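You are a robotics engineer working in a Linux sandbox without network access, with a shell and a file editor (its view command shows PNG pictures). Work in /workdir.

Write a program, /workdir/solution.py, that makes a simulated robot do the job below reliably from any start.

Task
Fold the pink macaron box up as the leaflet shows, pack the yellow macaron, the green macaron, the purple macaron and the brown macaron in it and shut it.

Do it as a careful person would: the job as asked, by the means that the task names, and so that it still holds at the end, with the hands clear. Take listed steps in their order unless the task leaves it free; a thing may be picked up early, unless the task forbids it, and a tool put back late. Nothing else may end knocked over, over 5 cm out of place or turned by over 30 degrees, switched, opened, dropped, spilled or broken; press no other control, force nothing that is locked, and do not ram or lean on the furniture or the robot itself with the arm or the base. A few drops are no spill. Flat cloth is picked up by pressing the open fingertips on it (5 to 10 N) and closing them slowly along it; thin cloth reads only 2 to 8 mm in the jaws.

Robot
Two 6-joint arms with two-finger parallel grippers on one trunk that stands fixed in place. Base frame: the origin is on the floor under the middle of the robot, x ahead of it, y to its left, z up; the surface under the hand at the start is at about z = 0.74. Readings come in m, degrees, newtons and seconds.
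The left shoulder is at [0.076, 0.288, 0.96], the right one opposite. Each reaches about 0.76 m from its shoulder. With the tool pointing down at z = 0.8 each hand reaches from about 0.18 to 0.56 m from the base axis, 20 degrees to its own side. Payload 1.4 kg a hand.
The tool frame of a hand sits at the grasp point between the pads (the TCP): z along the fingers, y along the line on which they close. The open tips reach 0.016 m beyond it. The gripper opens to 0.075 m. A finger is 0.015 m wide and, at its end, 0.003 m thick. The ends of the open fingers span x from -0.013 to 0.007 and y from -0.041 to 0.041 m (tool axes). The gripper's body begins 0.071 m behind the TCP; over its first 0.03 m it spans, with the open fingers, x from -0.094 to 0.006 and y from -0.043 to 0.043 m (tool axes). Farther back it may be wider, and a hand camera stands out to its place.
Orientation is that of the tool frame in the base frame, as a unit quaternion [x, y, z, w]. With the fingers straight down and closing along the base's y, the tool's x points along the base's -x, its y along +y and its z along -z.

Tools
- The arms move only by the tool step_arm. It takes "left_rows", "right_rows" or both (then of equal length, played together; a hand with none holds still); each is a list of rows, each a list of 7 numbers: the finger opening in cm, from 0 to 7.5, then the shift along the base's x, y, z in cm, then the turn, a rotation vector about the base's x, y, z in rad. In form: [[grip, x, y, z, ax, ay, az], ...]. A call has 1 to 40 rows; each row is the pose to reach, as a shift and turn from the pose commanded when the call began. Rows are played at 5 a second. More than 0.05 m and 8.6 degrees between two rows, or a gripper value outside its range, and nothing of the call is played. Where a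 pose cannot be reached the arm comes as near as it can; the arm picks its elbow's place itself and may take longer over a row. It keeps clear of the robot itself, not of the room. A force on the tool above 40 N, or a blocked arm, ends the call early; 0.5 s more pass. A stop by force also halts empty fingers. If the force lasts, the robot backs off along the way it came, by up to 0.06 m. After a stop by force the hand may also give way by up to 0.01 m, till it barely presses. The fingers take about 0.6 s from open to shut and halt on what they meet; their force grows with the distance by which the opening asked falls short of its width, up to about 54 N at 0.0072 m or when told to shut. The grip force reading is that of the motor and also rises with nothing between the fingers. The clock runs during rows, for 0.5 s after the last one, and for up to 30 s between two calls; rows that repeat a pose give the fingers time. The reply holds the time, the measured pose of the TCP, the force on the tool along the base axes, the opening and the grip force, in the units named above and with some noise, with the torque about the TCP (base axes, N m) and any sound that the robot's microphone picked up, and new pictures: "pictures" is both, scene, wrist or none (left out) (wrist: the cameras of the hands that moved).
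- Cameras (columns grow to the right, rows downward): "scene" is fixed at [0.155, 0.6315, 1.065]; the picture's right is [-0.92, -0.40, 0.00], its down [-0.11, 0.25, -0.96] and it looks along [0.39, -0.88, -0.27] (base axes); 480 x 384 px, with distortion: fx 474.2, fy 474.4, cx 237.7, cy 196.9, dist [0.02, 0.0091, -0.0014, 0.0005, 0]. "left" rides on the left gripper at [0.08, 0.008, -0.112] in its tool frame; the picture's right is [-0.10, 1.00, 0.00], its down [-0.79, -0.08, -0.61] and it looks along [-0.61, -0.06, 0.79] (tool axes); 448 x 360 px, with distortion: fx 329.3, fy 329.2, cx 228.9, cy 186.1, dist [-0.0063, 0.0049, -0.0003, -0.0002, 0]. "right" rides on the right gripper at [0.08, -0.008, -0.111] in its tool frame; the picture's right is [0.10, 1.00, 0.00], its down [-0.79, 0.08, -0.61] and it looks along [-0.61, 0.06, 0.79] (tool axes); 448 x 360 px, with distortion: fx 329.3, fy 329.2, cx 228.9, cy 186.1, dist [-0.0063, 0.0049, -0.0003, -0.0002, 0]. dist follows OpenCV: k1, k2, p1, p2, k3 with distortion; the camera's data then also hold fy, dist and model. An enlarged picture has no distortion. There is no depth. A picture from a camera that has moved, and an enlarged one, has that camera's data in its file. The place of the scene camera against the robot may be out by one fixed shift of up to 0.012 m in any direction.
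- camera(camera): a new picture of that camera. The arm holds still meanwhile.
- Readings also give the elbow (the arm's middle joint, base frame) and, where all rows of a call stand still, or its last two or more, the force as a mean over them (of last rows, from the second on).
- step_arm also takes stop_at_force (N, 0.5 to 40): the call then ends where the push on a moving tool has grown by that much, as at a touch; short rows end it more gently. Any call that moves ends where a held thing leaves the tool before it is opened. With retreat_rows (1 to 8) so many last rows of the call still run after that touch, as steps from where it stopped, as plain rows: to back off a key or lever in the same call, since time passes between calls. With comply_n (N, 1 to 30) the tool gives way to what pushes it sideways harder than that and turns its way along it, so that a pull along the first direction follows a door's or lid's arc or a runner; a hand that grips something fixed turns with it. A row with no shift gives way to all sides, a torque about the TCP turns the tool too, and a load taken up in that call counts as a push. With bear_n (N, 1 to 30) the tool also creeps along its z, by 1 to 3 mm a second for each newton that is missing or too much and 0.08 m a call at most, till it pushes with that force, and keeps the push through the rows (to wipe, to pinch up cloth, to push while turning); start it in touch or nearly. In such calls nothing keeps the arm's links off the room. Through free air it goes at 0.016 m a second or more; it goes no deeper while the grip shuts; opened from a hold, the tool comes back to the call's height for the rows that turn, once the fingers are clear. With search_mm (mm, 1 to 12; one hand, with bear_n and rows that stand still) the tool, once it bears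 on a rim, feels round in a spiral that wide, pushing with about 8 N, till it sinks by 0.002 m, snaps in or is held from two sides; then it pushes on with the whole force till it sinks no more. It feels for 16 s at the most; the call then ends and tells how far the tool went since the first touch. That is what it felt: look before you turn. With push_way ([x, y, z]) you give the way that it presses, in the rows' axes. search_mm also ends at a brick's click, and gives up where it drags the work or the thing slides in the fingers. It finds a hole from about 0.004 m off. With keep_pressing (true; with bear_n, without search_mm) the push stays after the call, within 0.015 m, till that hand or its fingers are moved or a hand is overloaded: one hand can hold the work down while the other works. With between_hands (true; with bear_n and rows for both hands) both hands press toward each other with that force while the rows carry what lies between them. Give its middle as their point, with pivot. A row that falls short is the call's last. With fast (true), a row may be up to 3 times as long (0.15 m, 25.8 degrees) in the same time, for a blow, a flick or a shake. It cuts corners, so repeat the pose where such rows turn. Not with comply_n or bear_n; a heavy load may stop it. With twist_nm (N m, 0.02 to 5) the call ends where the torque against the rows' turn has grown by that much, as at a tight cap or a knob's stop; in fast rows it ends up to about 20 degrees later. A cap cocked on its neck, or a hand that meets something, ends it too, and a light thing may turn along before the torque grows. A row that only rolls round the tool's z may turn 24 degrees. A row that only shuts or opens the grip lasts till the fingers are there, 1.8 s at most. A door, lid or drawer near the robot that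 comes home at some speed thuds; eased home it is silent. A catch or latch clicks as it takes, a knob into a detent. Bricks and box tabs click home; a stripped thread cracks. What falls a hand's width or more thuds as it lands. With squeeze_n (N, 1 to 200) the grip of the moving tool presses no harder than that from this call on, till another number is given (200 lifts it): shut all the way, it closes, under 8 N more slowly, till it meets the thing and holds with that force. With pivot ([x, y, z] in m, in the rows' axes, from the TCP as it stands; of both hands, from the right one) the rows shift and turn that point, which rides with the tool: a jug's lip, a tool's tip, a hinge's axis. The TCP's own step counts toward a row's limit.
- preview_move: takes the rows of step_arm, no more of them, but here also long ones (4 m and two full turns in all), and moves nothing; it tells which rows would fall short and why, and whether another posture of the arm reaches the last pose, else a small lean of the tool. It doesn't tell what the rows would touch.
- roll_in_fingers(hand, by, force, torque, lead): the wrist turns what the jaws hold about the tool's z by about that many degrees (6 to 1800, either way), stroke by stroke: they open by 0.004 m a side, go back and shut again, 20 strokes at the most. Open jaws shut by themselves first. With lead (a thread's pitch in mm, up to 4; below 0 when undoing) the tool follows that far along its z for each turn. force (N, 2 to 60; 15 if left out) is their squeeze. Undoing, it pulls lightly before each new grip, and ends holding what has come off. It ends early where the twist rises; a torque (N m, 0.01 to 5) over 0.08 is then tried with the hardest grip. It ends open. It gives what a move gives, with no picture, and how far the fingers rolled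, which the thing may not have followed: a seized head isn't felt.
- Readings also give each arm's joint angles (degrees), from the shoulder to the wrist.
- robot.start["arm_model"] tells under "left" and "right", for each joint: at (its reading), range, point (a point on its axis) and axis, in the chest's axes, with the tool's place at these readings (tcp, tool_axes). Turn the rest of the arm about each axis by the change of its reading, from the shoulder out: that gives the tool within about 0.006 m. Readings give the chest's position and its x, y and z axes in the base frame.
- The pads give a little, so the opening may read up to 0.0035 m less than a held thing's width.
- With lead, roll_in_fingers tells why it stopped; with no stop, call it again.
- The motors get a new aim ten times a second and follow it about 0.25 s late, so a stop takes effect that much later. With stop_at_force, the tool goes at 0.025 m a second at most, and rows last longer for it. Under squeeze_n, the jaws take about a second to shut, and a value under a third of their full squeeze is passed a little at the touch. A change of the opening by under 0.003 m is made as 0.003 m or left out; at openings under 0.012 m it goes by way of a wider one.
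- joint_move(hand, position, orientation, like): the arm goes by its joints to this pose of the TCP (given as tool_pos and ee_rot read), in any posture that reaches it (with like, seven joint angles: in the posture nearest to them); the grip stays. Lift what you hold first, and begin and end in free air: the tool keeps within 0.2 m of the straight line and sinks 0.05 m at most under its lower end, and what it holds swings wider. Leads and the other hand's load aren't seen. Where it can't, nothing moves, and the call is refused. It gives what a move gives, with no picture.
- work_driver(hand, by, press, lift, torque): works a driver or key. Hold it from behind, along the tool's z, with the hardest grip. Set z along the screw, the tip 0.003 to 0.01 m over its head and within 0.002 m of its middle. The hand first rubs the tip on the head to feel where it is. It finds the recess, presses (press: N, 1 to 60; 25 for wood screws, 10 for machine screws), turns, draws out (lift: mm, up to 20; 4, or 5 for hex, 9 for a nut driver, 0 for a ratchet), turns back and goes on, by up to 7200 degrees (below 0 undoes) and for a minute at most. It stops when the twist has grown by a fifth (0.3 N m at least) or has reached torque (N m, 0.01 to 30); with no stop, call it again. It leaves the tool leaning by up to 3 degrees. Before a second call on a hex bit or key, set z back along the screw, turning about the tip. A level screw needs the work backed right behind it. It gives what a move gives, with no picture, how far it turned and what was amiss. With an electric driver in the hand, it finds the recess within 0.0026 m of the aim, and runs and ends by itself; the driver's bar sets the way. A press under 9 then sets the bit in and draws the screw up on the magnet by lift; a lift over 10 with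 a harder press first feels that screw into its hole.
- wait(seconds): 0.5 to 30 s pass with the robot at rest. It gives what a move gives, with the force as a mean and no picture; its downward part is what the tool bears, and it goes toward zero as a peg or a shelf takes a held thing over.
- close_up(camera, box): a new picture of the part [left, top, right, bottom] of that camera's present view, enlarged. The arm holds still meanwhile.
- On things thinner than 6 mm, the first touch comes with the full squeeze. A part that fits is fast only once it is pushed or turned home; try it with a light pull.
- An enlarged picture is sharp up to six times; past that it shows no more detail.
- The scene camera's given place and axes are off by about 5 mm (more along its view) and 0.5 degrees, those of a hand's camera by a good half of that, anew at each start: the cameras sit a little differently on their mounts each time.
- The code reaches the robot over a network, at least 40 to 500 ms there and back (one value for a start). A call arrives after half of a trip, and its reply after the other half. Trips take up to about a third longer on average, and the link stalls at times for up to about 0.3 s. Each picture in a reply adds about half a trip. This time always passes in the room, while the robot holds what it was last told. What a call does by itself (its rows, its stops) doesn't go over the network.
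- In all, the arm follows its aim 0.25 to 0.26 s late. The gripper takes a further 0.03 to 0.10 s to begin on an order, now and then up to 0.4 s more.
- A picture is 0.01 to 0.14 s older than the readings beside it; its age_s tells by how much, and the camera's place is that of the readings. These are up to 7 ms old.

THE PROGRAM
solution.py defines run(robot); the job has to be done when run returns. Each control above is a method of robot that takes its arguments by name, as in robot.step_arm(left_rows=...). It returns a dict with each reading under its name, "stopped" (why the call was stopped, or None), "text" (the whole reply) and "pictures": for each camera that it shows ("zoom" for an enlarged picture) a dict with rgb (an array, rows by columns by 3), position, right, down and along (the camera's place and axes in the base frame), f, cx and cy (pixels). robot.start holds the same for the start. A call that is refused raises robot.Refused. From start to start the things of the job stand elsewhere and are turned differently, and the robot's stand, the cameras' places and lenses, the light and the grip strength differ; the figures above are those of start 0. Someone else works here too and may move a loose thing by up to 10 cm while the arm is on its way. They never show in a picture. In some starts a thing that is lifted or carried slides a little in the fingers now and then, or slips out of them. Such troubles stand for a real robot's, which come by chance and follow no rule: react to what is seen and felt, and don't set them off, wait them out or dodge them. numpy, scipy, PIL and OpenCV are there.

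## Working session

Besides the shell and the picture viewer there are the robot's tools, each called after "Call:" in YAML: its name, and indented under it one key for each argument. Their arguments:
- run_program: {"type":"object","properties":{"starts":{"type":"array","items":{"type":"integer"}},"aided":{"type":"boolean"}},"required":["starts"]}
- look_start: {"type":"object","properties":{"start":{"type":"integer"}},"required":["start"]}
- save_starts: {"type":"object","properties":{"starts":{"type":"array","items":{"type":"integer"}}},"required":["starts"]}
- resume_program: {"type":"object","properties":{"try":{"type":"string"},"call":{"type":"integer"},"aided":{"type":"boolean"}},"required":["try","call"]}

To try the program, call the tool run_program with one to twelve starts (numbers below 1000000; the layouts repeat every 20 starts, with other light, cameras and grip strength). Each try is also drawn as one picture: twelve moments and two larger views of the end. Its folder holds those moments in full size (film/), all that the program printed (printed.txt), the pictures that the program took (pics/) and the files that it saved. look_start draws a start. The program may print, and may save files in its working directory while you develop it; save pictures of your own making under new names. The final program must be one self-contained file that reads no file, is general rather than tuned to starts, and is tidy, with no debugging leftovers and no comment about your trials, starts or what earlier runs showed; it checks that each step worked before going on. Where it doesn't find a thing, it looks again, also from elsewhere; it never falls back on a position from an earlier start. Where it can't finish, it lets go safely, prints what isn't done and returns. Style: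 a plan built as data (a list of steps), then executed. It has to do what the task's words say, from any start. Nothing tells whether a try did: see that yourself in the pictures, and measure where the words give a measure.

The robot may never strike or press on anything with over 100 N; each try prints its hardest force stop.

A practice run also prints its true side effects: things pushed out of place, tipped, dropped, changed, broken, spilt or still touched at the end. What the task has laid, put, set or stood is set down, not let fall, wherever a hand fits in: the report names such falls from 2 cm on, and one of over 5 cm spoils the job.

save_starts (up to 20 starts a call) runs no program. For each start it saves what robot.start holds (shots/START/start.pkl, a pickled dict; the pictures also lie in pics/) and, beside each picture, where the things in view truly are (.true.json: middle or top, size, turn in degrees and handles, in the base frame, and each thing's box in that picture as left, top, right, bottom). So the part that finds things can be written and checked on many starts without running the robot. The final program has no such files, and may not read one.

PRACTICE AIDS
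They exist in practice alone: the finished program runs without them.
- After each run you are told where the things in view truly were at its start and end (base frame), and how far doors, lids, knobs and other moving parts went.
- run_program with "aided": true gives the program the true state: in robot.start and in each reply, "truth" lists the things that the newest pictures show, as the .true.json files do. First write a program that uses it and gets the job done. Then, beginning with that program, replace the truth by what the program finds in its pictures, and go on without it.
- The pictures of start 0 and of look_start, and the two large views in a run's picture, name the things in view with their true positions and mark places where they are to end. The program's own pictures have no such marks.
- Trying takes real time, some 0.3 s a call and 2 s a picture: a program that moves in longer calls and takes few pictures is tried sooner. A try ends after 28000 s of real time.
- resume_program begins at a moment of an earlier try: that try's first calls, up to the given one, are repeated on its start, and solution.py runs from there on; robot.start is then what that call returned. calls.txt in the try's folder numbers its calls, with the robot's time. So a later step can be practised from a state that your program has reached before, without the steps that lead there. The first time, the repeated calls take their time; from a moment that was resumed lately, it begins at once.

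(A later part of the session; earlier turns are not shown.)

```bash
cd /workdir/dev; cat lib2.py; cat mk; cat pr
```

```text
import numpy as np, cv2, pickle, re
from scipy.spatial.transform import Rotation as Rot
np.set_printoptions(precision=1,suppress=True,linewidth=170)
DOWN=np.diag([-1.,1.,-1.]); J=[0,1,3,4,5,6]
def rv(v):
    t=np.sqrt(v[0]**2+v[1]**2+v[2]**2)
    if t<1e-12: return np.eye(3)
    K=np.array([[0,-v[2],v[1]],[v[2],0,-v[0]],[-v[1],v[0],0]])/t; return np.eye(3)+np.sin(t)*K+(1-np.cos(t))*K@K
def Rx(d): return rv([np.radians(d),0,0])
def Ry(d): return rv([0,np.radians(d),0])
def Rz(d): return rv([0,0,np.radians(d)])
def logR(R): return cv2.Rodrigues(R)[0].ravel() if np.trace(R)<2.9999 else np.array([R[2,1]-R[1,2],R[0,2]-R[2,0],R[1,0]-R[0,1]])/2
def ori(yaw,lu=0,lv=0):
    "hand's top leans to +u by lu, to +v by lv"
    return rv(np.radians([-lv,lu,0]))@Rz(yaw)@DOWN
def cross(a,b): return np.stack([a[...,1]*b[...,2]-a[...,2]*b[...,1],a[...,2]*b[...,0]-a[...,0]*b[...,2],a[...,0]*b[...,1]-a[...,1]*b[...,0]],-1)
class Chain:
    def __init__(s,m,chest=(0,0,0.96)):
        s.at=np.radians(np.array(m['at'])[J]); s.pt=(np.array(m['point'])[J]+chest)*1000; s.ax=np.array(m['axis'])[J]; s.ax/=np.linalg.norm(s.ax,axis=1)[:,None]
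        s.tcp=(np.array(m['tcp'])+chest)*1000; u,_,v=np.linalg.svd(np.array(m['tool_axes']).T); s.R=u@v
        s.lim=np.radians(np.array(m['range'])[J])
    def fk(s,q):
        R=np.eye(3);t=np.zeros(3);P=[];A=[]
        for p,a,d in zip(s.pt,s.ax,q-s.at):
            P.append(R@p+t);A.append(R@a); E=rv(a*d); t=t+R@(p-E@p); R=R@E
        return R@s.tcp+t,R@s.R,np.array(P),np.array(A)
    def ik(s,p,R,q):
        q=np.array(q,float)
        for _ in range(40):
            t,Q,P,A=s.fk(q); e=np.r_[p-t,logR(R@Q.T)*150]
            if abs(e).max()<1e-2: break
            Jm=np.vstack([cross(A,t-P).T,A.T*150]); d=np.linalg.solve(Jm.T@Jm+np.eye(6),Jm.T@e); q+=d*min(1,0.4/abs(d).max())
        return q
    def grav(s,q):
        t,R,P,A=s.fk(q)
        C=np.array([P[0],(P[1]+P[2])/2,(P[2]+P[3])/2,(P[3]+P[4])/2,P[5],P[5]+R[:,2]*30]); m=np.array([0,1.47,.98,.47,.4,.65])
        M=np.cumsum(m[::-1])[::-1]; S=np.cumsum((m[:,None]*C)[::-1],0)[::-1]-M[:,None]*P
        return (cross(S,np.array([0,0,-9.81e-3]))*A).sum(1)
G0=np.array([0,8,4.7,0,0,0])

SERVO=1/np.array([350,350,300,25,22,12.]); PLAY=np.radians([.08,.28,.16,.46,.43,.55])
class Arm:
    def __init__(s,name,start,cal):
        s.h=name; s.ch=Chain(cal['model'][name]); s.__dict__.update(cal[name]); s.read(start)
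        s.g=start[name+'_grip_width']*1000; s.tip=np.array([0,0,16.]); s.reset(s.q); s.frame=(np.zeros(3),np.eye(3))
    def reset(s,q): s.qd=s.qc=q; s.sgn=np.zeros(6); s.f=np.zeros(3)
    def read(s,r):
        s.p=np.array(r[s.h+'_tool_pos'])*1000; s.R=Rot.from_quat(r[s.h+'_ee_rot']).as_matrix(); s.F=np.array(r.get(s.h+'_mean force',r[s.h+'_force'])); s.M=np.array(r[s.h+'_moment'])
        s.q=s.ch.ik(s.p,s.R,np.radians(np.array(r[s.h+'_joint angles'])[J])); s.w=r[s.h+'_grip_width']*1000
    def dq(s,q): return s.off+s.sag*(s.ch.grav(q)-G0)
    def base(s): return s.Bt+s.BR@s.frame[0],s.BR@s.frame[1]
    def true(s,q,tip=None):
        Bt,BR=s.base(); t,R,_,_=s.ch.fk(q+s.dq(q)); R=BR.T@R
        return BR.T@(t-Bt)+R@(s.tip if tip is None else tip),R
    def solve(s,p,R,q):
        Bt,BR=s.base(); qt=s.ch.ik(Bt+BR@(p-R@s.tip),BR@R,q+s.off)
        return qt-s.dq(qt-s.off)
    def give(s,q,f):
        t,R,P,A=s.ch.fk(q); return (SERVO+abs(s.sag))*(cross(A,t+R@s.tip-P)@(s.base()[1]@f))/1000
    def load(s):
        t,R,P,A=s.ch.fk(s.q); return -(cross(A[1],t-P[1])@s.F/1000+A[1]@s.M)
    def felt(s):
        "force the tip exerts, and where the tip then is"
        t,R,P,A=s.ch.fk(s.q); tau=-(cross(A,t-P)@s.F/1000+A@s.M); Jt=cross(A,t+R@s.tip-P)@s.base()[1]/1000
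        w=1/np.array([.4,.6,.6,.15,.13,.1]); f=np.linalg.lstsq(Jt*w[:,None],(tau-FRIC*s.sgn)*w,rcond=None)[0]
        return f,s.true(s.q-abs(s.sag)*(Jt@f))[0],tau
FRIC=np.array([.49,0,.84,.2,.165,.115])
class Short(Exception): pass
class Bot:
    def __init__(s,robot,cal):
        s.robot=robot; s.r=robot.start; s.log=[]; s.n=0; s.truth={}; s.note(s.r); s.scene=cal['scene']; s.cal=cal
        s.L=Arm('left',s.r,cal); s.R=Arm('right',s.r,cal); s.arms={'L':s.L,'R':s.R}; s.frame=(np.zeros(3),np.eye(3)); s.states={}; s.mem={}
        if STATE:
            st=pickle.loads(STATE); s.n=st['n']; s.frame=s.L.frame=s.R.frame=st['frame']; s.truth=dict(st['truth'],**s.truth); s.mem=st['mem']
            for h in 'LR': s.arms[h].__dict__.update(st[h])
    def stash(s):
        import copy
        s.states[s.n]=copy.deepcopy(dict(n=s.n,frame=s.frame,truth=s.truth,mem=s.mem,**{h:{k:getattr(a,k) for k in('qd','qc','sgn','f','g','tip')} for h,a in s.arms.items()}))
    def note(s,r):
        s.fresh={}
        for t in r.get('truth') or []: k=t['name'].replace('pink macaron box','').strip() or 'box'; s.truth[k]=s.fresh[k]=t
    def call(s,name,**kw):
        s.stash(); r=getattr(s.robot,name)(**kw); s.n+=1
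        if 'left_tool_pos' in r:
            s.r=r; s.L.read(r); s.R.read(r)
        s.note(r)
        ex=[l for l in r['text'].split('\n') if l and not l.startswith(('t:','left_','right_','chest','left joints','right joints','stops so far'))]
        if ex and name not in('camera','close_up'): print('   !',s.n,' | '.join(ex)[:260])
        return r
    def plan(s,a,pts,step,ang):
        lim=None;out=[];q=a.qd;(p,R),g,f,sg=a.true(q),a.g,a.f,a.sgn
        for w in pts:
            w=list(w)+[None]*3
            P=p if w[0] is None else np.array(w[0],float); Q=R if w[1] is None else w[1]; G=g if w[2] is None else w[2]; F=np.zeros(3) if w[3] is None else np.array(w[3],float); d=logR(Q@R.T)
            n=max(1,int(np.ceil(max(np.linalg.norm(P-p)/step,np.degrees(np.linalg.norm(d))/ang,np.linalg.norm(F-f)/4)-1e-2)))
            for i in range(1,n+1):
                k=i/n; qn=a.solve(p+(P-p)*k,rv(d*k)@R,q); sg=np.clip(sg+(qn-q)/np.radians(.04),-1,1); q=qn; fk=f+(F-f)*k
                out.append(dict(qd=q,sgn=sg,f=fk,g=g+(G-g)*k,qc=q+PLAY*sg+a.give(q,fk)))
                if (q<a.ch.lim[:,0]).any() or (q>a.ch.lim[:,1]).any(): lim=q
            p,R,g,f=P,Q,G,F
        if lim is not None: print('LIMIT',a.h,np.degrees(lim))
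        return out
    def go(s,step=25,ang=7,hold=1,**kw):
        paths={s.arms[h]:s.plan(s.arms[h],kw.pop(h),step,ang) for h in 'LR' if h in kw}
        n=max(len(v) for v in paths.values())+hold
        for v in paths.values(): v+=[v[-1]]*(n-len(v))
        fine={a:[] for a in paths}
        for i in range(n):
            m=1
            for a,v in paths.items():
                (p,R),(P,Q)=a.ch.fk(v[i-1]['qc'] if i else a.qc)[:2],a.ch.fk(v[i]['qc'])[:2]; m=max(m,int(np.ceil(max(np.linalg.norm(P-p)/46,np.degrees(np.linalg.norm(logR(Q@R.T)))/8.2))))
            for a,v in paths.items():
                q=v[i-1]['qc'] if i else a.qc; fine[a]+=[dict(v[i],qc=q+(v[i]['qc']-q)*k/m) for k in range(1,m+1)]
        paths=fine; n=len(fine[a]); i=0; tries=0
        while i<n:
            args={}
            for a,v in paths.items():
                cp,cR=a.ch.fk(a.qc)[:2]; T=[a.ch.fk(x['qc'])[:2] for x in v[i:i+40]]
                args[a.h+'_rows']=[[float(np.clip(x['g'],0,75))/10,*((p-cp)/10).tolist(),*logR(R@cR.T).tolist()] for (p,R),x in zip(T,v[i:i+40])]
            r=s.call('step_arm',**args,**kw)
            if r['stopped'] and 'left the tool' in r['text'] and tries<3:
                tries+=1; i+=int(re.search(r'stopped in row (\d+)',r['text']).group(1))-1
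                for a in s.arms.values():
                    if a not in paths: a.reset(a.q); continue
                    a.qc=a.q; x=paths[a][i]; paths[a]=[dict(x,qc=a.q+(x['qc']-a.q)*k) for k in(.25,.5,.75)]+paths[a][i:]
                n+=3-i; i=0
                continue
            for a,v in paths.items():
                a.__dict__.update(v[i:i+40][-1])
                if 'short' in r['text']: a.reset(a.q)
            if r['stopped']: s.L.reset(s.L.q); s.R.reset(s.R.q); raise Short
            if 'short' in r['text']: raise Short
            i+=40
        return r
    def jump(s,h,p,R):
        a=s.arms[h]; q=a.solve(np.array(p,float),R,a.q); t,Q=a.ch.fk(q)[:2]
        s.call('joint_move',hand=a.h,position=(t/1000).tolist(),orientation=Rot.from_matrix(Q).as_quat().tolist(),like=np.insert(np.degrees(q),2,0).tolist())
        a.reset(q)
    def at(s,h): a=s.arms[h]; return a.true(a.q)[0]
    def cmd(s,h): a=s.arms[h]; return a.true(a.qd)[0]
    def say(s,h,tag=''):
        for k in h:
            a=s.arms[k]; f,p,_=a.felt(); print(s.n,tag,k,'at',p,'off',p-s.cmd(k),'f',f,'ff',a.f,'w %.0f'%a.w)
    def keep(s,cam,pic,tag):
        s.log.append(dict(tag=tag,n=s.n,cam=cam,pic=pic,q={a.h:a.q for a in s.arms.values()},read={k:v for k,v in s.r.items() if k not in('pictures','text')},truth=dict(s.truth))); return pic
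    def snap(s,cam,tag=''): return s.keep(cam,s.call('camera',camera=cam)['pictures'][cam],tag)
    def see(s,P=(0,0,30),size=300,tag=''):
        c=s.scene; d=(s.cal['Bt']+s.cal['BR']@(s.frame[0]+s.frame[1]@np.array(P,float)))/1000-c['position']; z=d@c['along']; u=c['cx']+c['f']*(d@c['right'])/z; v=c['cy']+c['f']*(d@c['down'])/z
        W,H=480,384; w=min(W,size/1000*c['f']/z); hh=w*H/W
        u=np.clip(u,w/2,W-w/2); v=np.clip(v,hh/2,H-hh/2)
        s.keep('zoom',s.call('close_up',camera='scene',box=[int(x) for x in(u-w/2,v-hh/2,u+w/2,v+hh/2)])['pictures']['zoom'],tag)
        s.angles(tag)
    def pose(s):
        M={'box':(0,0),'back wall':(0,-76.5),'front wall':(0,76.5),'left side':(71.5,0),'right side':(-71.5,0)}
        k=[n for n in M if n in s.fresh]
        if len(k)<3: return None
        X=np.array([M[n] for n in k],float); Y=np.array([(s.cal['BR'].T@(np.array(s.fresh[n].get('pivot',s.fresh[n]['centre']))*1000-s.cal['Bt']))[:2] for n in k])
        x,y=X-X.mean(0),Y-Y.mean(0); R=Rz(np.degrees(np.arctan2((x[:,0]*y[:,1]-x[:,1]*y[:,0]).sum(),(x*y).sum())))
        return np.r_[Y.mean(0)-R[:2,:2]@X.mean(0),0],R
    def locate(s):
        s.call('camera',camera='scene'); s.frame=s.L.frame=s.R.frame=s.pose() or s.frame
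    def angles(s,tag=''):
        p=s.pose(); o='' if p is None else 'box %.0f %.0f %.1f'%(*(s.frame[1].T@(p[0]-s.frame[0]))[:2],np.degrees(logR(p[1]@s.frame[1].T)[2]))
        print('  ',s.n,tag,o,'tilt',s.truth['box']['tilt'],' '.join(''.join(w[0] for w in k.split())+('=' if k in s.fresh else '~')+'%.0f'%t['now'] for k,t in s.truth.items() if 'now' in t and abs(t['now'])>0.6))
    def save(s): s.stash(); pickle.dump(s.log,open('log.pkl','wb')); pickle.dump(s.states,open('states.pkl','wb'))
def run(robot):
    b=Bot(robot,CAL)
    try: main(b)
    except (Short,robot.Refused) as e: print(e); print('SHORT'); b.say('LR'); b.see()
    finally: b.save()
def touch(b,h,start,step=1.2):
    p=np.array(start,float); a=b.arms[h]; b.go(**{h:[(p+[0,0,2],)]},step=6); b.go(**{h:[(p,)]},step=1); zs=[b.at(h)[2]]; T=[a.load()]
    for i in range(10):
        p=p-[0,0,step]; b.go(**{h:[(p,)]},step=1,hold=2); zs.append(b.at(h)[2]); T.append(a.load())
        if T[-1]>1.5: break
    print('touch',h,np.array(zs),np.array(T),'cmd',p[2].round(1)); return zs[-1]
def hold(b,h,uv,R,z=3,f=14):
    b.arms[h].tip=np.array([0,0,16.]); b.go(**{h:[((*uv,z+25),R,0)]}); z0=touch(b,h,(*uv,z+6))
    b.go(**{h:[((*uv,z0),R,0,(0,0,-f))]}); b.say(h,'hold')
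def letgo(b,h,up=30):
    p=b.cmd(h); b.go(**{h:[(p,),(p+[0,0,3],),(p+[0,0,up],)]},step=12)
def tipshot(b,a,tag,w=70):
    c=np.array([80,8 if a.h=='left' else -8,-112.]); s=1 if a.h=='left' else -1
    Rc=np.array([[-.1*s,1,0],[-.79,-.08*s,-.61],[-.61,-.06*s,.79]]); d=Rc@(a.tip-c); u,v=np.clip(229+329*d[0]/d[2],w/2,448-w/2),np.clip(186+329*d[1]/d[2],w*.4,360-w*.4)
    b.keep('zoom',b.call('close_up',camera=a.h,box=[int(x) for x in(u-w/2,v-w*.4,u+w/2,v+w*.4)])['pictures']['zoom'],tag)
#!/bin/bash
# RES="023 49" ./mk files...
cd /workdir/dev
python3 - $RES > /tmp/state.py <<'P'
import sys,pickle,glob
print('STATE=',repr(pickle.dumps(pickle.load(open(glob.glob(f'/workdir/runs/{sys.argv[1]}*')[0]+'/states.pkl','rb'))[int(sys.argv[2])])) if len(sys.argv)>1 else None)
P
cat /tmp/state.py cal2.py lib2.py "$@" > ../solution.py; OMP_NUM_THREADS=1 python3 dry.py 2>&1 | tail -${N:-12}
#!/bin/bash
grep -v '^touch\|^meet' $(ls -d /workdir/runs/* | tail -1)/printed.txt | head -${1:-40}
```

```bash
cd /workdir/dev; cat ops.py; cat pan.py
```

```text
def meet(b,h,edge,n,push=3.5,hov=2.0):
    edge=np.array([*edge[:2],0.]); n=np.array([*n[:2],0.]); a=b.arms[h]
    z0=touch(b,h,edge-5*n+[0,0,7]); zc=z0+hov; log=[]
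    for d,f in((-5,0),(-2,0),(1,0),(1,push*.5),(1,push)):
        for k in range(3):
            b.go(**{h:[(edge+d*n+[0,0,zc],None,None,f*n)]},step=1.5); e=b.at(h)[2]-z0-hov; log.append('%.1f/%.1f'%((b.at(h)-edge)@n,e+hov)); zc-=.6*e
            if abs(e)<.7: break
    print('meet',' '.join(log))
    b.go(**{h:[(edge+n+[0,0,zc-3],None,None,push*n)]},step=1,hold=2); b.say(h,'seated')
    return z0,zc
Z=np.array([0,0,1.])
def cs(t): return np.cos(np.radians(t)),np.sin(np.radians(t))
def other(h): return 'R' if h=='L' else 'L'
def ang(b,h,name,w=140):
    if type(b.robot).__name__=='Fake': return 10
    if name=='front':
        tipshot(b,b.arms[h],name,400); x=[b.truth[k]['now'] for k in('front wall','wall top','inner wall')]; print('    front',x); return round(sum(x),1)
    tipshot(b,b.arms[h],name,w); return b.truth[name]['now']
def track(b,h,pts,step=3,gain=.8,lim=(30,30,6),d=None,talk=False):
    a=b.arms[h]; d=np.zeros(3) if d is None else d
    for p,*w in pts:
        b.go(**{h:[(p+d,*w)]},step=step); f,q,_=a.felt(); d=np.clip(d+gain*(p-q),-np.array(lim),lim)
        if talk: print('     track',q,'err',q-p,'f',f)
    return d
def pry(b,h,name,c,n,R,O,tip,push=16,top=34,hf=29):
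    a=b.arms[h]; k=other(h); H=b.cmd(k); c=np.array([*c,0.]); n=np.array([*n,0.]); a.tip=np.array(tip,float)
    b.go(**{h:[(c+(R+7)*n+85*Z,O,75),(c+(R+7)*n+25*Z,)]})
    for att in range(3):
        z0,zc=meet(b,h,c+R*n,-n,3)
        def arc(z,f=push): S=z/R; C=np.sqrt(1-S*S); return (c+(R-1)*C*n+(z0+z)*Z,O,75,-f*C*n+(-f*S+np.interp(z,[0,14],[-3,push*.25]))*Z)
        b.go(**{h:[arc(0)],k:[(H,None,None,push*.45*n-hf*Z)]},hold=2)
        b.go(**{h:[arc(z) for z in np.r_[np.arange(.4,6,.4),np.arange(6,R*cs(top)[1],1.2)]]},step=3); m=ang(b,h,name); b.say(h+k,m)
        b.go(**{h:[arc(R*cs(top)[1],0),(c+(R+13)*n+R*.5*Z,),(c+(R+9)*n+(z0+4)*Z,),(c+(R+4)*n+(z0+2.5)*Z,)],k:[(H,None,None,-hf*Z)]},step=6); r=ang(b,h,name); print('pry',name,m,r)
        if r>5: break
    else: raise Short
    b.mem['z0']=z0
def under(b,h,name,c,n,R,f=8,lam=7):
    c=np.array([*c,0.]); n=np.array([*n,0.]); z0=b.mem['z0']; Cl,Sl=cs(lam)
    def u(t,d,k): C,S=cs(t); return (c+(R*C+1.5*S-d*Sl)*n+(z0+1.5+R*S-1.5*C-d*Cl)*Z,None,None,-f*k*n+f*k*.3*C*Z)
    b.go(**{h:[(c+(R-2.5)*n+(z0+2.5)*Z,None,None,-f*.6*n)]},step=2)
    b.go(**{h:[u(t,d*R/48,k) for t,d,k in((15,6,.9),(22,7,1),(30,8,1),(42,10,1),(58,12,.8))]},step=3); b.say(h,ang(b,h,name))
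def over(b,h,name,c,n,r,ts,f,back=True):
    c=np.array([*c,0.]); n=np.array([*n,0.]); z0=b.mem['z0']
    def p(t,r,f): C,S=cs(t); return (c+(r*C+1.5*S)*n+(z0+1.5+r*S-1.5*C)*Z,None,None,f*(-S*n+C*Z))
    track(b,h,[p(t,r,np.interp(t,[130,150],[f,f+3])) for t in ts],talk=True); b.say(h,ang(b,h,name))
    if back: b.go(**{h:[p(t,r+2,0) for t in ts[::-1] if t>85]+[(c+12*n+(r+40)*Z,)]},step=8); b.see(tag=name)
HOLD={'R':((-12,-20),ori(0,-12,-28)),'L':((-12,20),ori(0,-12,28))}
def pin(b,h):
    uv,O=HOLD[h]; b.locate(); b.arms[h].tip=np.array([0,0,16.]); b.go(**{h:[((*uv,90),O,0)]}); hold(b,h,uv,O,f=26); b.locate()
def away(b,h):
    s=1 if h=='L' else -1; p=b.cmd(h); b.go(**{h:[(p,),(p+[0,0,3],)]},step=12); b.arms[h].tip=np.array([0,0,16.]); p=b.cmd(h); b.go(**{h:[((*p[:2],max(p[2],100)),),((0,s*130,150),ori(0))]})
def start(b): b.jump('L',(60,120,150),ori(-90)); b.jump('R',(0,-130,150),ori(0))
def side(b,s,V=35):
    name='left side' if s>0 else 'right side'; c=(s*71.5,V); n=(s,0); b.locate()
    pry(b,'L',name,c,n,48,ori(-90,s*7,30),(7,s*37.5,16)); under(b,'L',name,c,n,48); over(b,'L',name,c,n,38,(75,95,115,132,144,153,160,162),5)
def drag(b,h,d):
    H=b.cmd(h); d=np.array([*d,0.]); b.go(**{h:[(H,None,None,-8*Z),(H+d,None,None,5*d/np.linalg.norm(d)-8*Z),(H+d,None,None,-8*Z)]},step=4); b.see(tag='drag'); letgo(b,h,20)
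def ear(b,h,s,end=140):
    w=1 if h=='L' else -1; name=('left ' if s>0 else 'right ')+('front' if w>0 else 'back')+' ear'; a=b.arms[h]; b.locate(); a.tip=np.array([0,0,16.]); c=np.array([s*71.5,w*73,0])
    def P(e,z=None,f=2):
        I=lambda x,y:np.interp(e,x,y); C,S=cs(e); d=np.array([-s*S,w*C,0]); m=np.array([s*C,w*S,0]); g=I([-30,30],[60,30])
        O=Rz(s*w*I([-10,30],[0,38]))@ori(-90*w,s*8,28*w)
        return (c+(z or I([40,70],[12,30]))*Z+50*d+2*m-O@[0,s*w*g/2,0],O,g,-f*m)
    b.go(**{h:[((*b.cmd(h)[:2],max(b.cmd(h)[2],90)),),P(-55,90,0),P(-55,f=0)]})
    b.go(**{h:[P(e) for e in range(-45,76,15)]},step=5); b.say(h,ang(b,h,name,200))
    O=ori(-90*w,0,28*w)
    def Q(ui,uo,v,z=33,f=0): return ((s*(ui+uo)/2,w*v,z),O,uo-ui,(0,-w*f,0))
    b.go(**{h:[P(45,32,0),P(30,70,0),Q(62,92,125,70),Q(62,92,125)]},step=12); b.say(h,ang(b,h,name,200))
    b.go(**{h:[Q(48,88,112,f=1),Q(35,86,95,f=2),Q(33,86,78,f=2)]},step=5); b.say(h,ang(b,h,name,200))
    b.go(**{h:[Q(33,83,64,f=2),Q(37,77,53,f=2),Q(47,72,46,f=1)]},step=4,hold=3); b.say(h,ang(b,h,name,200))
    b.angles(); b.go(**{h:[Q(12,72,46),Q(12,72,52,75)]},step=8); b.see(tag=name)
def front(b):
    b.locate(); pry(b,'L','front',(0,127),(0,1),49,ori(0,-10,7),(7,37.5,16),top=52)
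def front2(b):
    h='L'; z0=b.mem['z0']
    def P(t,r,d,f): C,S=cs(t); return (np.array([0,76.5+r*C,z0+r*S-d]),None,None,(0,-f,f*.3*C))
    b.go(L=[((0,173,z0+2.5),None,None,(0,-3,0))],step=2)
    b.go(L=[P(t,r,d,f) for t,r,d,f in((12,98,7,4),(25,96,10,4),(45,94,13,4),(65,93,14,3.5))],step=3); b.say('L',ang(b,h,'front'))
    b.go(L=[P(t,93,14,3) for t in(80,90)],step=3); b.say('L',ang(b,h,'front')); b.see((0,70,50))
    b.go(L=[P(t,93,14,0) for t in(75,60)]+[((0,150,90),),((0,150,110),)],step=10); ang(b,h,'front')
def front3(b):
    h='L'; b.L.tip=np.array([0,0,16.]); O=ori(0,-5,0); b.locate()
    def Q(vi,vo,z,f=(0,0)): return (np.array([-10,(vi+vo)/2,z]),O,vo-vi,(0,*f))
    def T(t,vo,f):
        C,S=cs(t); c,s=cs(t/2); v=76.5-6.8*s-33*S+1.5*C+np.interp(t,[60,100],[3,0]); return Q(v,max(v,vo),49.6+6.8*c+33*C+1.5*S,(-f*C,-f*S))
    b.go(L=[Q(150,150,105),Q(150,150,62),Q(125,125,68,(-2,0)),Q(100,100,80,(-3,0)),T(10,0,3)],step=6); b.say('L',ang(b,h,'front')); d=None
    for t,vo,f in((35,70,5),(60,85,6),(85,88,6),(105,88,6),(120,84,5),(135,80,4),(150,78,2),(165,78,1)):
        d=track(b,h,[T(t,vo,f)],d=d,lim=(0,12,4)); b.say('L',(t,ang(b,h,'front')))
        if t in(85,135): b.see((0,60,40),220)
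    b.go(L=[Q(70,77,17)],step=2,hold=4); b.say('L',ang(b,h,'front')); b.see((0,60,40),220)
    b.go(L=[Q(73,73,17)],step=2,hold=4); b.say('L',ang(b,h,'front'))
    b.go(L=[Q(60,86,17),Q(60,86,75)],step=8); ang(b,h,'front'); b.see((0,60,40),220)
def play(b,steps):
    for i,(f,*a) in enumerate(steps):
        if i<b.mem.get('next',0): continue
        b.mem['next']=i; print('== step',i,f.__name__,a[:1],'at call',b.n); f(b,*a)
    b.mem['next']=len(steps); print('== end at call',b.n)
PANEL={'far':(None,(71.5,0),(1,0)),'near':(None,(-71.5,0),(-1,0)),'back':(None,(0,-76.5),(0,-1)),'lid':('back',(0,-124.7),(0,-1)),'flap':('lid',(0,-267.8),(0,-1)),
 'far wing':('lid',(67.2,0),(1,0)),'near wing':('lid',(-67.2,0),(-1,0))}
def mul(A,B): return A[0]+A[1]@B[0],A[1]@B[1]
def about(p,R): p=np.array(p,float); return p-R@p,R
def panel(name,A):
    if name is None: return np.zeros(3),np.eye(3)
    par,c,n=PANEL[name]; return mul(panel(par,A),about((*c,1.5),rv(np.radians(A.get(name,0))*np.array([n[1],-n[0],0]))))
def tilt(t): T=about((0,78,0),Rx(-t)); return T[0]+[0,0,min(t,3)],T[1]
END=np.array([[-1,0,0],[0,0,1],[0,1,0.]]).T
def on(name,A,t,u,v,g,turn=0,f=0,up=0,fn=0):
    p,R=mul(tilt(t),mul(panel(name,A),(np.array([u,v,1.5+up]),END@Rz(turn)))); return p,R,g,-f*R[:,2]+fn*R[:,1]
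def wall(t,g=0): return (*mul(tilt(t),(np.array([0,73,20.]),DOWN)),g)
```

```bash
cd /workdir/dev; cat e21.py; echo ------; cat e22.py; echo -----; sed -n '/def crease/,/^def [a-z]*(/p' e17.py
```

```text
def move(b,B,yaw=0):
    c=b.cal; b.frame=b.L.frame=b.R.frame=(c['BR'].T@(np.array([*B,740.])-c['Bt']),c['BR'].T@Rz(yaw))
def K(bw,t,H,r=36,gap=0,f=0,yaw=-20):
    p,R=mul(tilt(t),mul(panel('back',dict(back=bw)),(np.array([0,-76.5-r,-2.5-gap]),np.eye(3)))); return p,Rz(yaw*cs(H)[0])@ori(0,0,H-90),0,f*R[:,2]
def grab(b):
    b.locate(); b.L.tip=b.R.tip=np.array([0,0,16.])
    b.go(L=[((0,73,80),DOWN,40),wall(0,40),wall(0),wall(0)],step=15,hold=3,squeeze_n=35); b.say('L')
def P(bw,l,t,H,s=15,gap=0,f=0,yaw=-20):
    p,R=mul(tilt(t),mul(panel('lid',dict(back=bw,lid=l)),(np.array([0,-124.7-s,-2.5-gap]),np.eye(3)))); return p,Rz(yaw*cs(H)[0])@ori(0,0,H-90),0,f*R[:,2]
def seat(b):
    away(b,'R'); b.go(R=[((-20,-200,150),ori(0,0,-15))])
    b.locate(); b.L.tip=np.array([-2,0,16.]); O=ori(-90,0,-17)
    b.go(L=[((0,68,90),O,0),((0,67,58),)],squeeze_n=200)
    b.go(L=[((0,67,z),None,None,(0,-.22*f,-f)) for z,f in((54,3),(54,12),(53,20),(52,25))],step=1,hold=2); b.say('L',ang(b,'L','front'))
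    b.go(L=[((0,69,52),),((0,69,75),)],step=8); ang(b,'L','front')
def up(b):
    T=42; b.go(L=[wall(3)]); move(b,(340,100)); b.go(L=[wall(3)],R=[((0,-280,100),ori(0,0,-20),0),((0,-335,60),ori(0,0,-55))]); b.go(L=[wall(14),wall(28),wall(T)])
    b.go(R=[P(0,0,T,20,100,80),P(0,0,T,14,15,15)])
    S=((0,3,T,14),(8,8,31,14),(18,10,20,14),(28,10,10,14),(40,10,-2,15))
    b.go(R=[P(*x,f=min(x[0]/4,3.5)) for x in S],L=[wall(x[2]) for x in S],step=50,ang=12); b.see((0,-100,80),500); b.say('R')
    b.go(R=[P(bw,10,0,H,f=3.8) for bw,H in((55,20),(72,28),(90,35))],step=6); b.see((0,-100,80),500); b.say('R')
    b.go(R=[P(bw,10,0,H) for bw,H in((72,28),(55,20),(42,15))]+[P(36,10,0,15,50,22)],L=[wall(0)],step=8); b.see((0,-100,80),500)
A0=dict(back=35,lid=10)
def farwing(b,top=130):
    name='far wing'; A=A0; T=0
    b.go(R=[P(35,10,0,20,100,65)]); move(b,(340,90)); b.go(L=[wall(3),wall(0)],R=[on('lid',A,0,0,-350,70,up=-50)])
    def W(a,v,g): return on(name,{**A,name:a},T,86,v,g,0)
    b.go(R=[W(0,-335,70),W(0,-232,70),W(0,-232,0)],step=20,hold=3); b.say('R')
    b.go(R=[W(a,-232,0) for a in range(10,top+1,10)]); b.see((0,-130,130),400); b.say('R')
    b.go(R=[W(a,-232,0) for a in range(top,69,-10)]+[W(70,-232,20),W(70,-335,20)],step=15); b.see((0,-130,130),400)
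def near(b,top=130,T=12):
    s=-1; name='near wing'; a0=45; A=A0
    move(b,(340,100),-10); b.go(L=[wall(3),wall(T)],R=[on('lid',A,T,60,-345,70)])
    def W(a,v,g,k=1): return on(name,{**A,name:a},T,s*86,v,g,-180*k)
    b.go(R=[on('lid',A,T,u,-335,70,turn) for u,turn in((0,-45),(-40,-90))])
    b.go(R=[W(a0,-335,70),W(a0,-232,70),W(a0,-232,0)],step=20,hold=3); b.say('R')
    b.go(R=[W(a,-232,0) for a in range(a0+5,top+1,10)]); b.see((0,-130,130),400); b.say('R')
    b.go(R=[W(a,-232,0) for a in range(top,69,-10)]+[W(70,-232,20),W(70,-335,20)],step=15); b.see((0,-130,130),400)
    b.go(R=[on('lid',A,T,u,-345,70,turn) for u,turn in((-40,-45),(-20,0))])
def flap(b,top=130):
    A=A0; move(b,(320,60),0); b.go(L=[wall(3),wall(0)],R=[on('lid',A,0,-20,-345,70)])
    b.go(R=[on('flap',A,0,-20,-278,70),on('flap',A,0,-20,-278,0)],step=15,hold=3)
    def F(k,f,g=0,v=-278): return on('flap',dict(back=A['back']*(1-k)+4*k,lid=A['lid']*(1-k),flap=f),0,-20,v,g)
    b.go(R=[F(k,k*70) for k in np.arange(.1,1.01,.1)]+[F(1,f) for f in range(75,top+1,5)]); b.see((0,-200,50),400); b.say('R')
    b.go(R=[F(1,f) for f in range(top,69,-10)]+[F(1,70,30),F(1,70,30,-330)]); b.see((0,-200,50),400)
def press(b,name='lid flap',c=(0,-266),n=(0,-1),zh=22,r=29):
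    O=DOWN; c=np.array([*c,0.]); n=np.array([*n,0.])
    def p(t,f,r=r): C,S=cs(t); return (c+(r*C+4*S)*n+(np.interp(t,[80,130],[zh,1.5])+r*S-1.5*C)*Z,O,0,f*(-S*n+C*Z))
    b.go(R=[(c+35*n+90*Z,O,0),(c+35*n+(zh+22)*Z,)])
    b.go(R=[p(t,f) for t,f in((70,0),(85,2),(100,3),(115,4),(130,5),(145,6),(158,8),(170,10),(175,14))],step=4,hold=2); b.say('R',ang(b,'R',name,300))
    b.go(R=[p(t,0,r+3) for t in(160,140,120,100)]+[(c+8*n+90*Z,)],step=8); b.see((0,-200,50),400)
def crease(b,name,c,n,yaw=90,lv=-10,r=29,D=42):
    c=np.array([*c,0.]); n=np.array([*n,0.]); ax=cross(n,Z)
    def two(I,Q,f=0):
        I=np.array(I,float); Q=np.array(Q,float); d=Q-I; m=(I+Q)/2
        return (c+m[0]*n+m[1]*Z,rv(ax*np.arctan2(d[1],d[0]))@ori(yaw,0,lv),np.linalg.norm(d),-f*Z)
    def p(t,f,I=(-D,3)): C,S=cs(t); return two(I,(r*C+1.5*S,1.5+r*S-1.5*C),f)
    b.go(R=[two((-D,80),(29,100)),two((-D,12),(29,32)),two((-D,4),(24,30)),p(66,8)],step=12); b.say('R',ang(b,'R',name,400))
    b.go(R=[p(t,f) for t,f in((85,8),(100,9),(115,10),(130,12),(140,12))],step=3,ang=3,hold=2); b.say('R',ang(b,'R',name,400))
    b.go(R=[p(145,8,(-D-2,18)),p(158,10,(-52,20)),p(170,14,(-54,16)),p(175,20,(-54,14))],step=3,ang=3,hold=2); b.say('R',ang(b,'R',name,400)); b.see((0,-200,50),400)
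    b.go(R=[p(t,0,(-54,20)) for t in(170,140,110)]+[two((-54,30),(10,40)),two((-54,80),(10,90))],step=8); b.see((0,-200,50),400)
def main(b):
    b.mem['next']=0; play(b,[(seat,),(grab,),(up,),(farwing,),(near,),(flap,),(press,),(crease,'left lid wing',(67.2,-205),(1,0)),(crease,'right lid wing',(-67.2,-205),(-1,0)),(up,)])
------
def precrease(b,U=-4):
    h='L'; b.L.tip=np.array([0,0,16.]); b.locate()
    def Q(vi,vo,z,f=(0,0)): return (np.array([U,(vi+vo)/2,z]),DOWN,vo-vi,(0,*f))
    def C(fw,d,g=0,r=2.5,f=0):
        c,s=cs(fw); C,S=cs(d); return (np.array([U,76.5+48.1*c+r*C,1.5+48.1*s+r*S]),ori(0,0,90-d),g,(0,f*s,-f*c))
    b.go(L=[Q(105,170,105),Q(105,170,52),Q(85,125,52,(-2,0)),Q(70,90,52,(-3,0)),Q(66,78,52,(-4,0))],step=8); b.say('L',ang(b,h,'front'))
    b.go(L=[C(90,90,0,f=-3)],hold=3); b.say('L',ang(b,h,'front'))
    for part in(((80,92,1),(70,94,2),(60,96,4)),((45,100,5),(30,104,6)),((15,108,7),(2,112,9)),((0,118,12),)):
        b.go(L=[C(fw,d,0,3,f) for fw,d,f in part],step=5); b.say('L',ang(b,h,'front'))
    b.see((0,90,40),260)
    b.go(L=[C(10,100,0,3),C(30,100,0,3),C(50,115,0,3),C(28,95,0,3),C(28,95,25,3),C(28,95,25,65)],step=6); ang(b,h,'front'); b.see((0,90,40),260)
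def square(b):
    for s in(1,-1):
        O=ori(-90,0,28); b.L.tip=np.array([0,s*30,16.])
        b.go(L=[((s*92,40,100),O,60),((s*92,40,36),),((s*80,40,36),),((s*72,40,36),None,None,(-s*3,0,0))],step=10,hold=3); b.see((0,60,40),300)
        b.go(L=[((s*80,40,36),),((s*92,40,36),),((s*92,40,100),)],step=6); b.see((0,60,40),300)
    b.L.tip=np.array([0,0,16.])
def roll(b,U=0):
    h='L'
    def V(I,Q,f=(0,0)):
        I=np.array(I,float); Q=np.array(Q,float); d=Q-I
        return (np.r_[U,(I+Q)/2],ori(0,0,-np.degrees(np.arctan2(d[1],d[0]))),np.linalg.norm(d),(0,*f))
    b.go(L=[V((135,120),(165,85)),V((125,88),(150,30)),V((105,80),(125,14)),V((85,88),(112,25),(-1,2)),V((65,88),(96,36),(-3,1))],step=7); b.say('L',ang(b,h,'front'))
    b.go(L=[V((50,78),(80,41),(-4,0)),V((45,60),(80,41),(-2.5,-2)),V((44,42),(80,40),(-1,-4)),V((48,28),(79,28),(-1,-4)),V((53,12),(79,12),(-1,-2))],step=4,ang=5); b.say('L',ang(b,h,'front')); print('== pinch',b.n)
    b.go(L=[((U,72,13),None,0,(0,0,4))],hold=6,squeeze_n=200); b.say('L',ang(b,h,'front'))
    b.go(L=[((U,73,13),None,0,(0,0,-4))],hold=3,squeeze_n=12); b.say('L',ang(b,h,'front'))
    for z,f in((12,10),(11,16),(10,22)):
        b.go(L=[((U,73,z),None,0,(0,0,-f))],step=1,hold=3); b.say('L',ang(b,h,'front'))
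    b.go(L=[((U,73,11),None,14,(0,0,-3)),((U,73,12),None,28),((U,73,75),)],step=8); ang(b,'L','front'); b.see((0,60,40),260)
def main(b): roll(b)
-----
def crease(b,name,c,n,yaw,lv,r=29,D=54):
    c=np.array([*c,0.]); n=np.array([*n,0.]); b.R.tip=np.array([0,0,16.]); ax=cross(n,Z)
    def two(I,Q,f=0):
        I=np.array(I,float); Q=np.array(Q,float); d=Q-I; m=(I+Q)/2
        return (c+m[0]*n+m[1]*Z,rv(ax*np.arctan2(d[1],d[0]))@ori(yaw,0,lv),np.linalg.norm(d),-f*Z)
    def p(t,f): C,S=cs(t); return two((-D,3),(r*C+1.5*S,1.5+r*S-1.5*C),f)
    b.go(R=[two((-38,80),(32,100)),two((-38,12),(32,32)),two((-D,8),(15,30)),p(66,8)],step=12); b.say('R',ang(b,'R',name,400))
    for part in(((85,8),(100,9),(115,10),(130,12)),((145,14),(158,16),(170,18))):
        b.go(R=[p(t,f) for t,f in part],step=3,ang=3,hold=2); b.say('R',ang(b,'R',name,400)); b.see((0,-200,50),400)
    b.go(R=[p(175,24)],ang=3,hold=2); b.say('R',ang(b,'R',name,400))
    b.go(R=[p(170,0),p(140,0),p(110,0),two((-D,8),(10,35)),two((-D,70),(10,90))],step=8); b.see((0,-200,50),400)
def shut(b):
```

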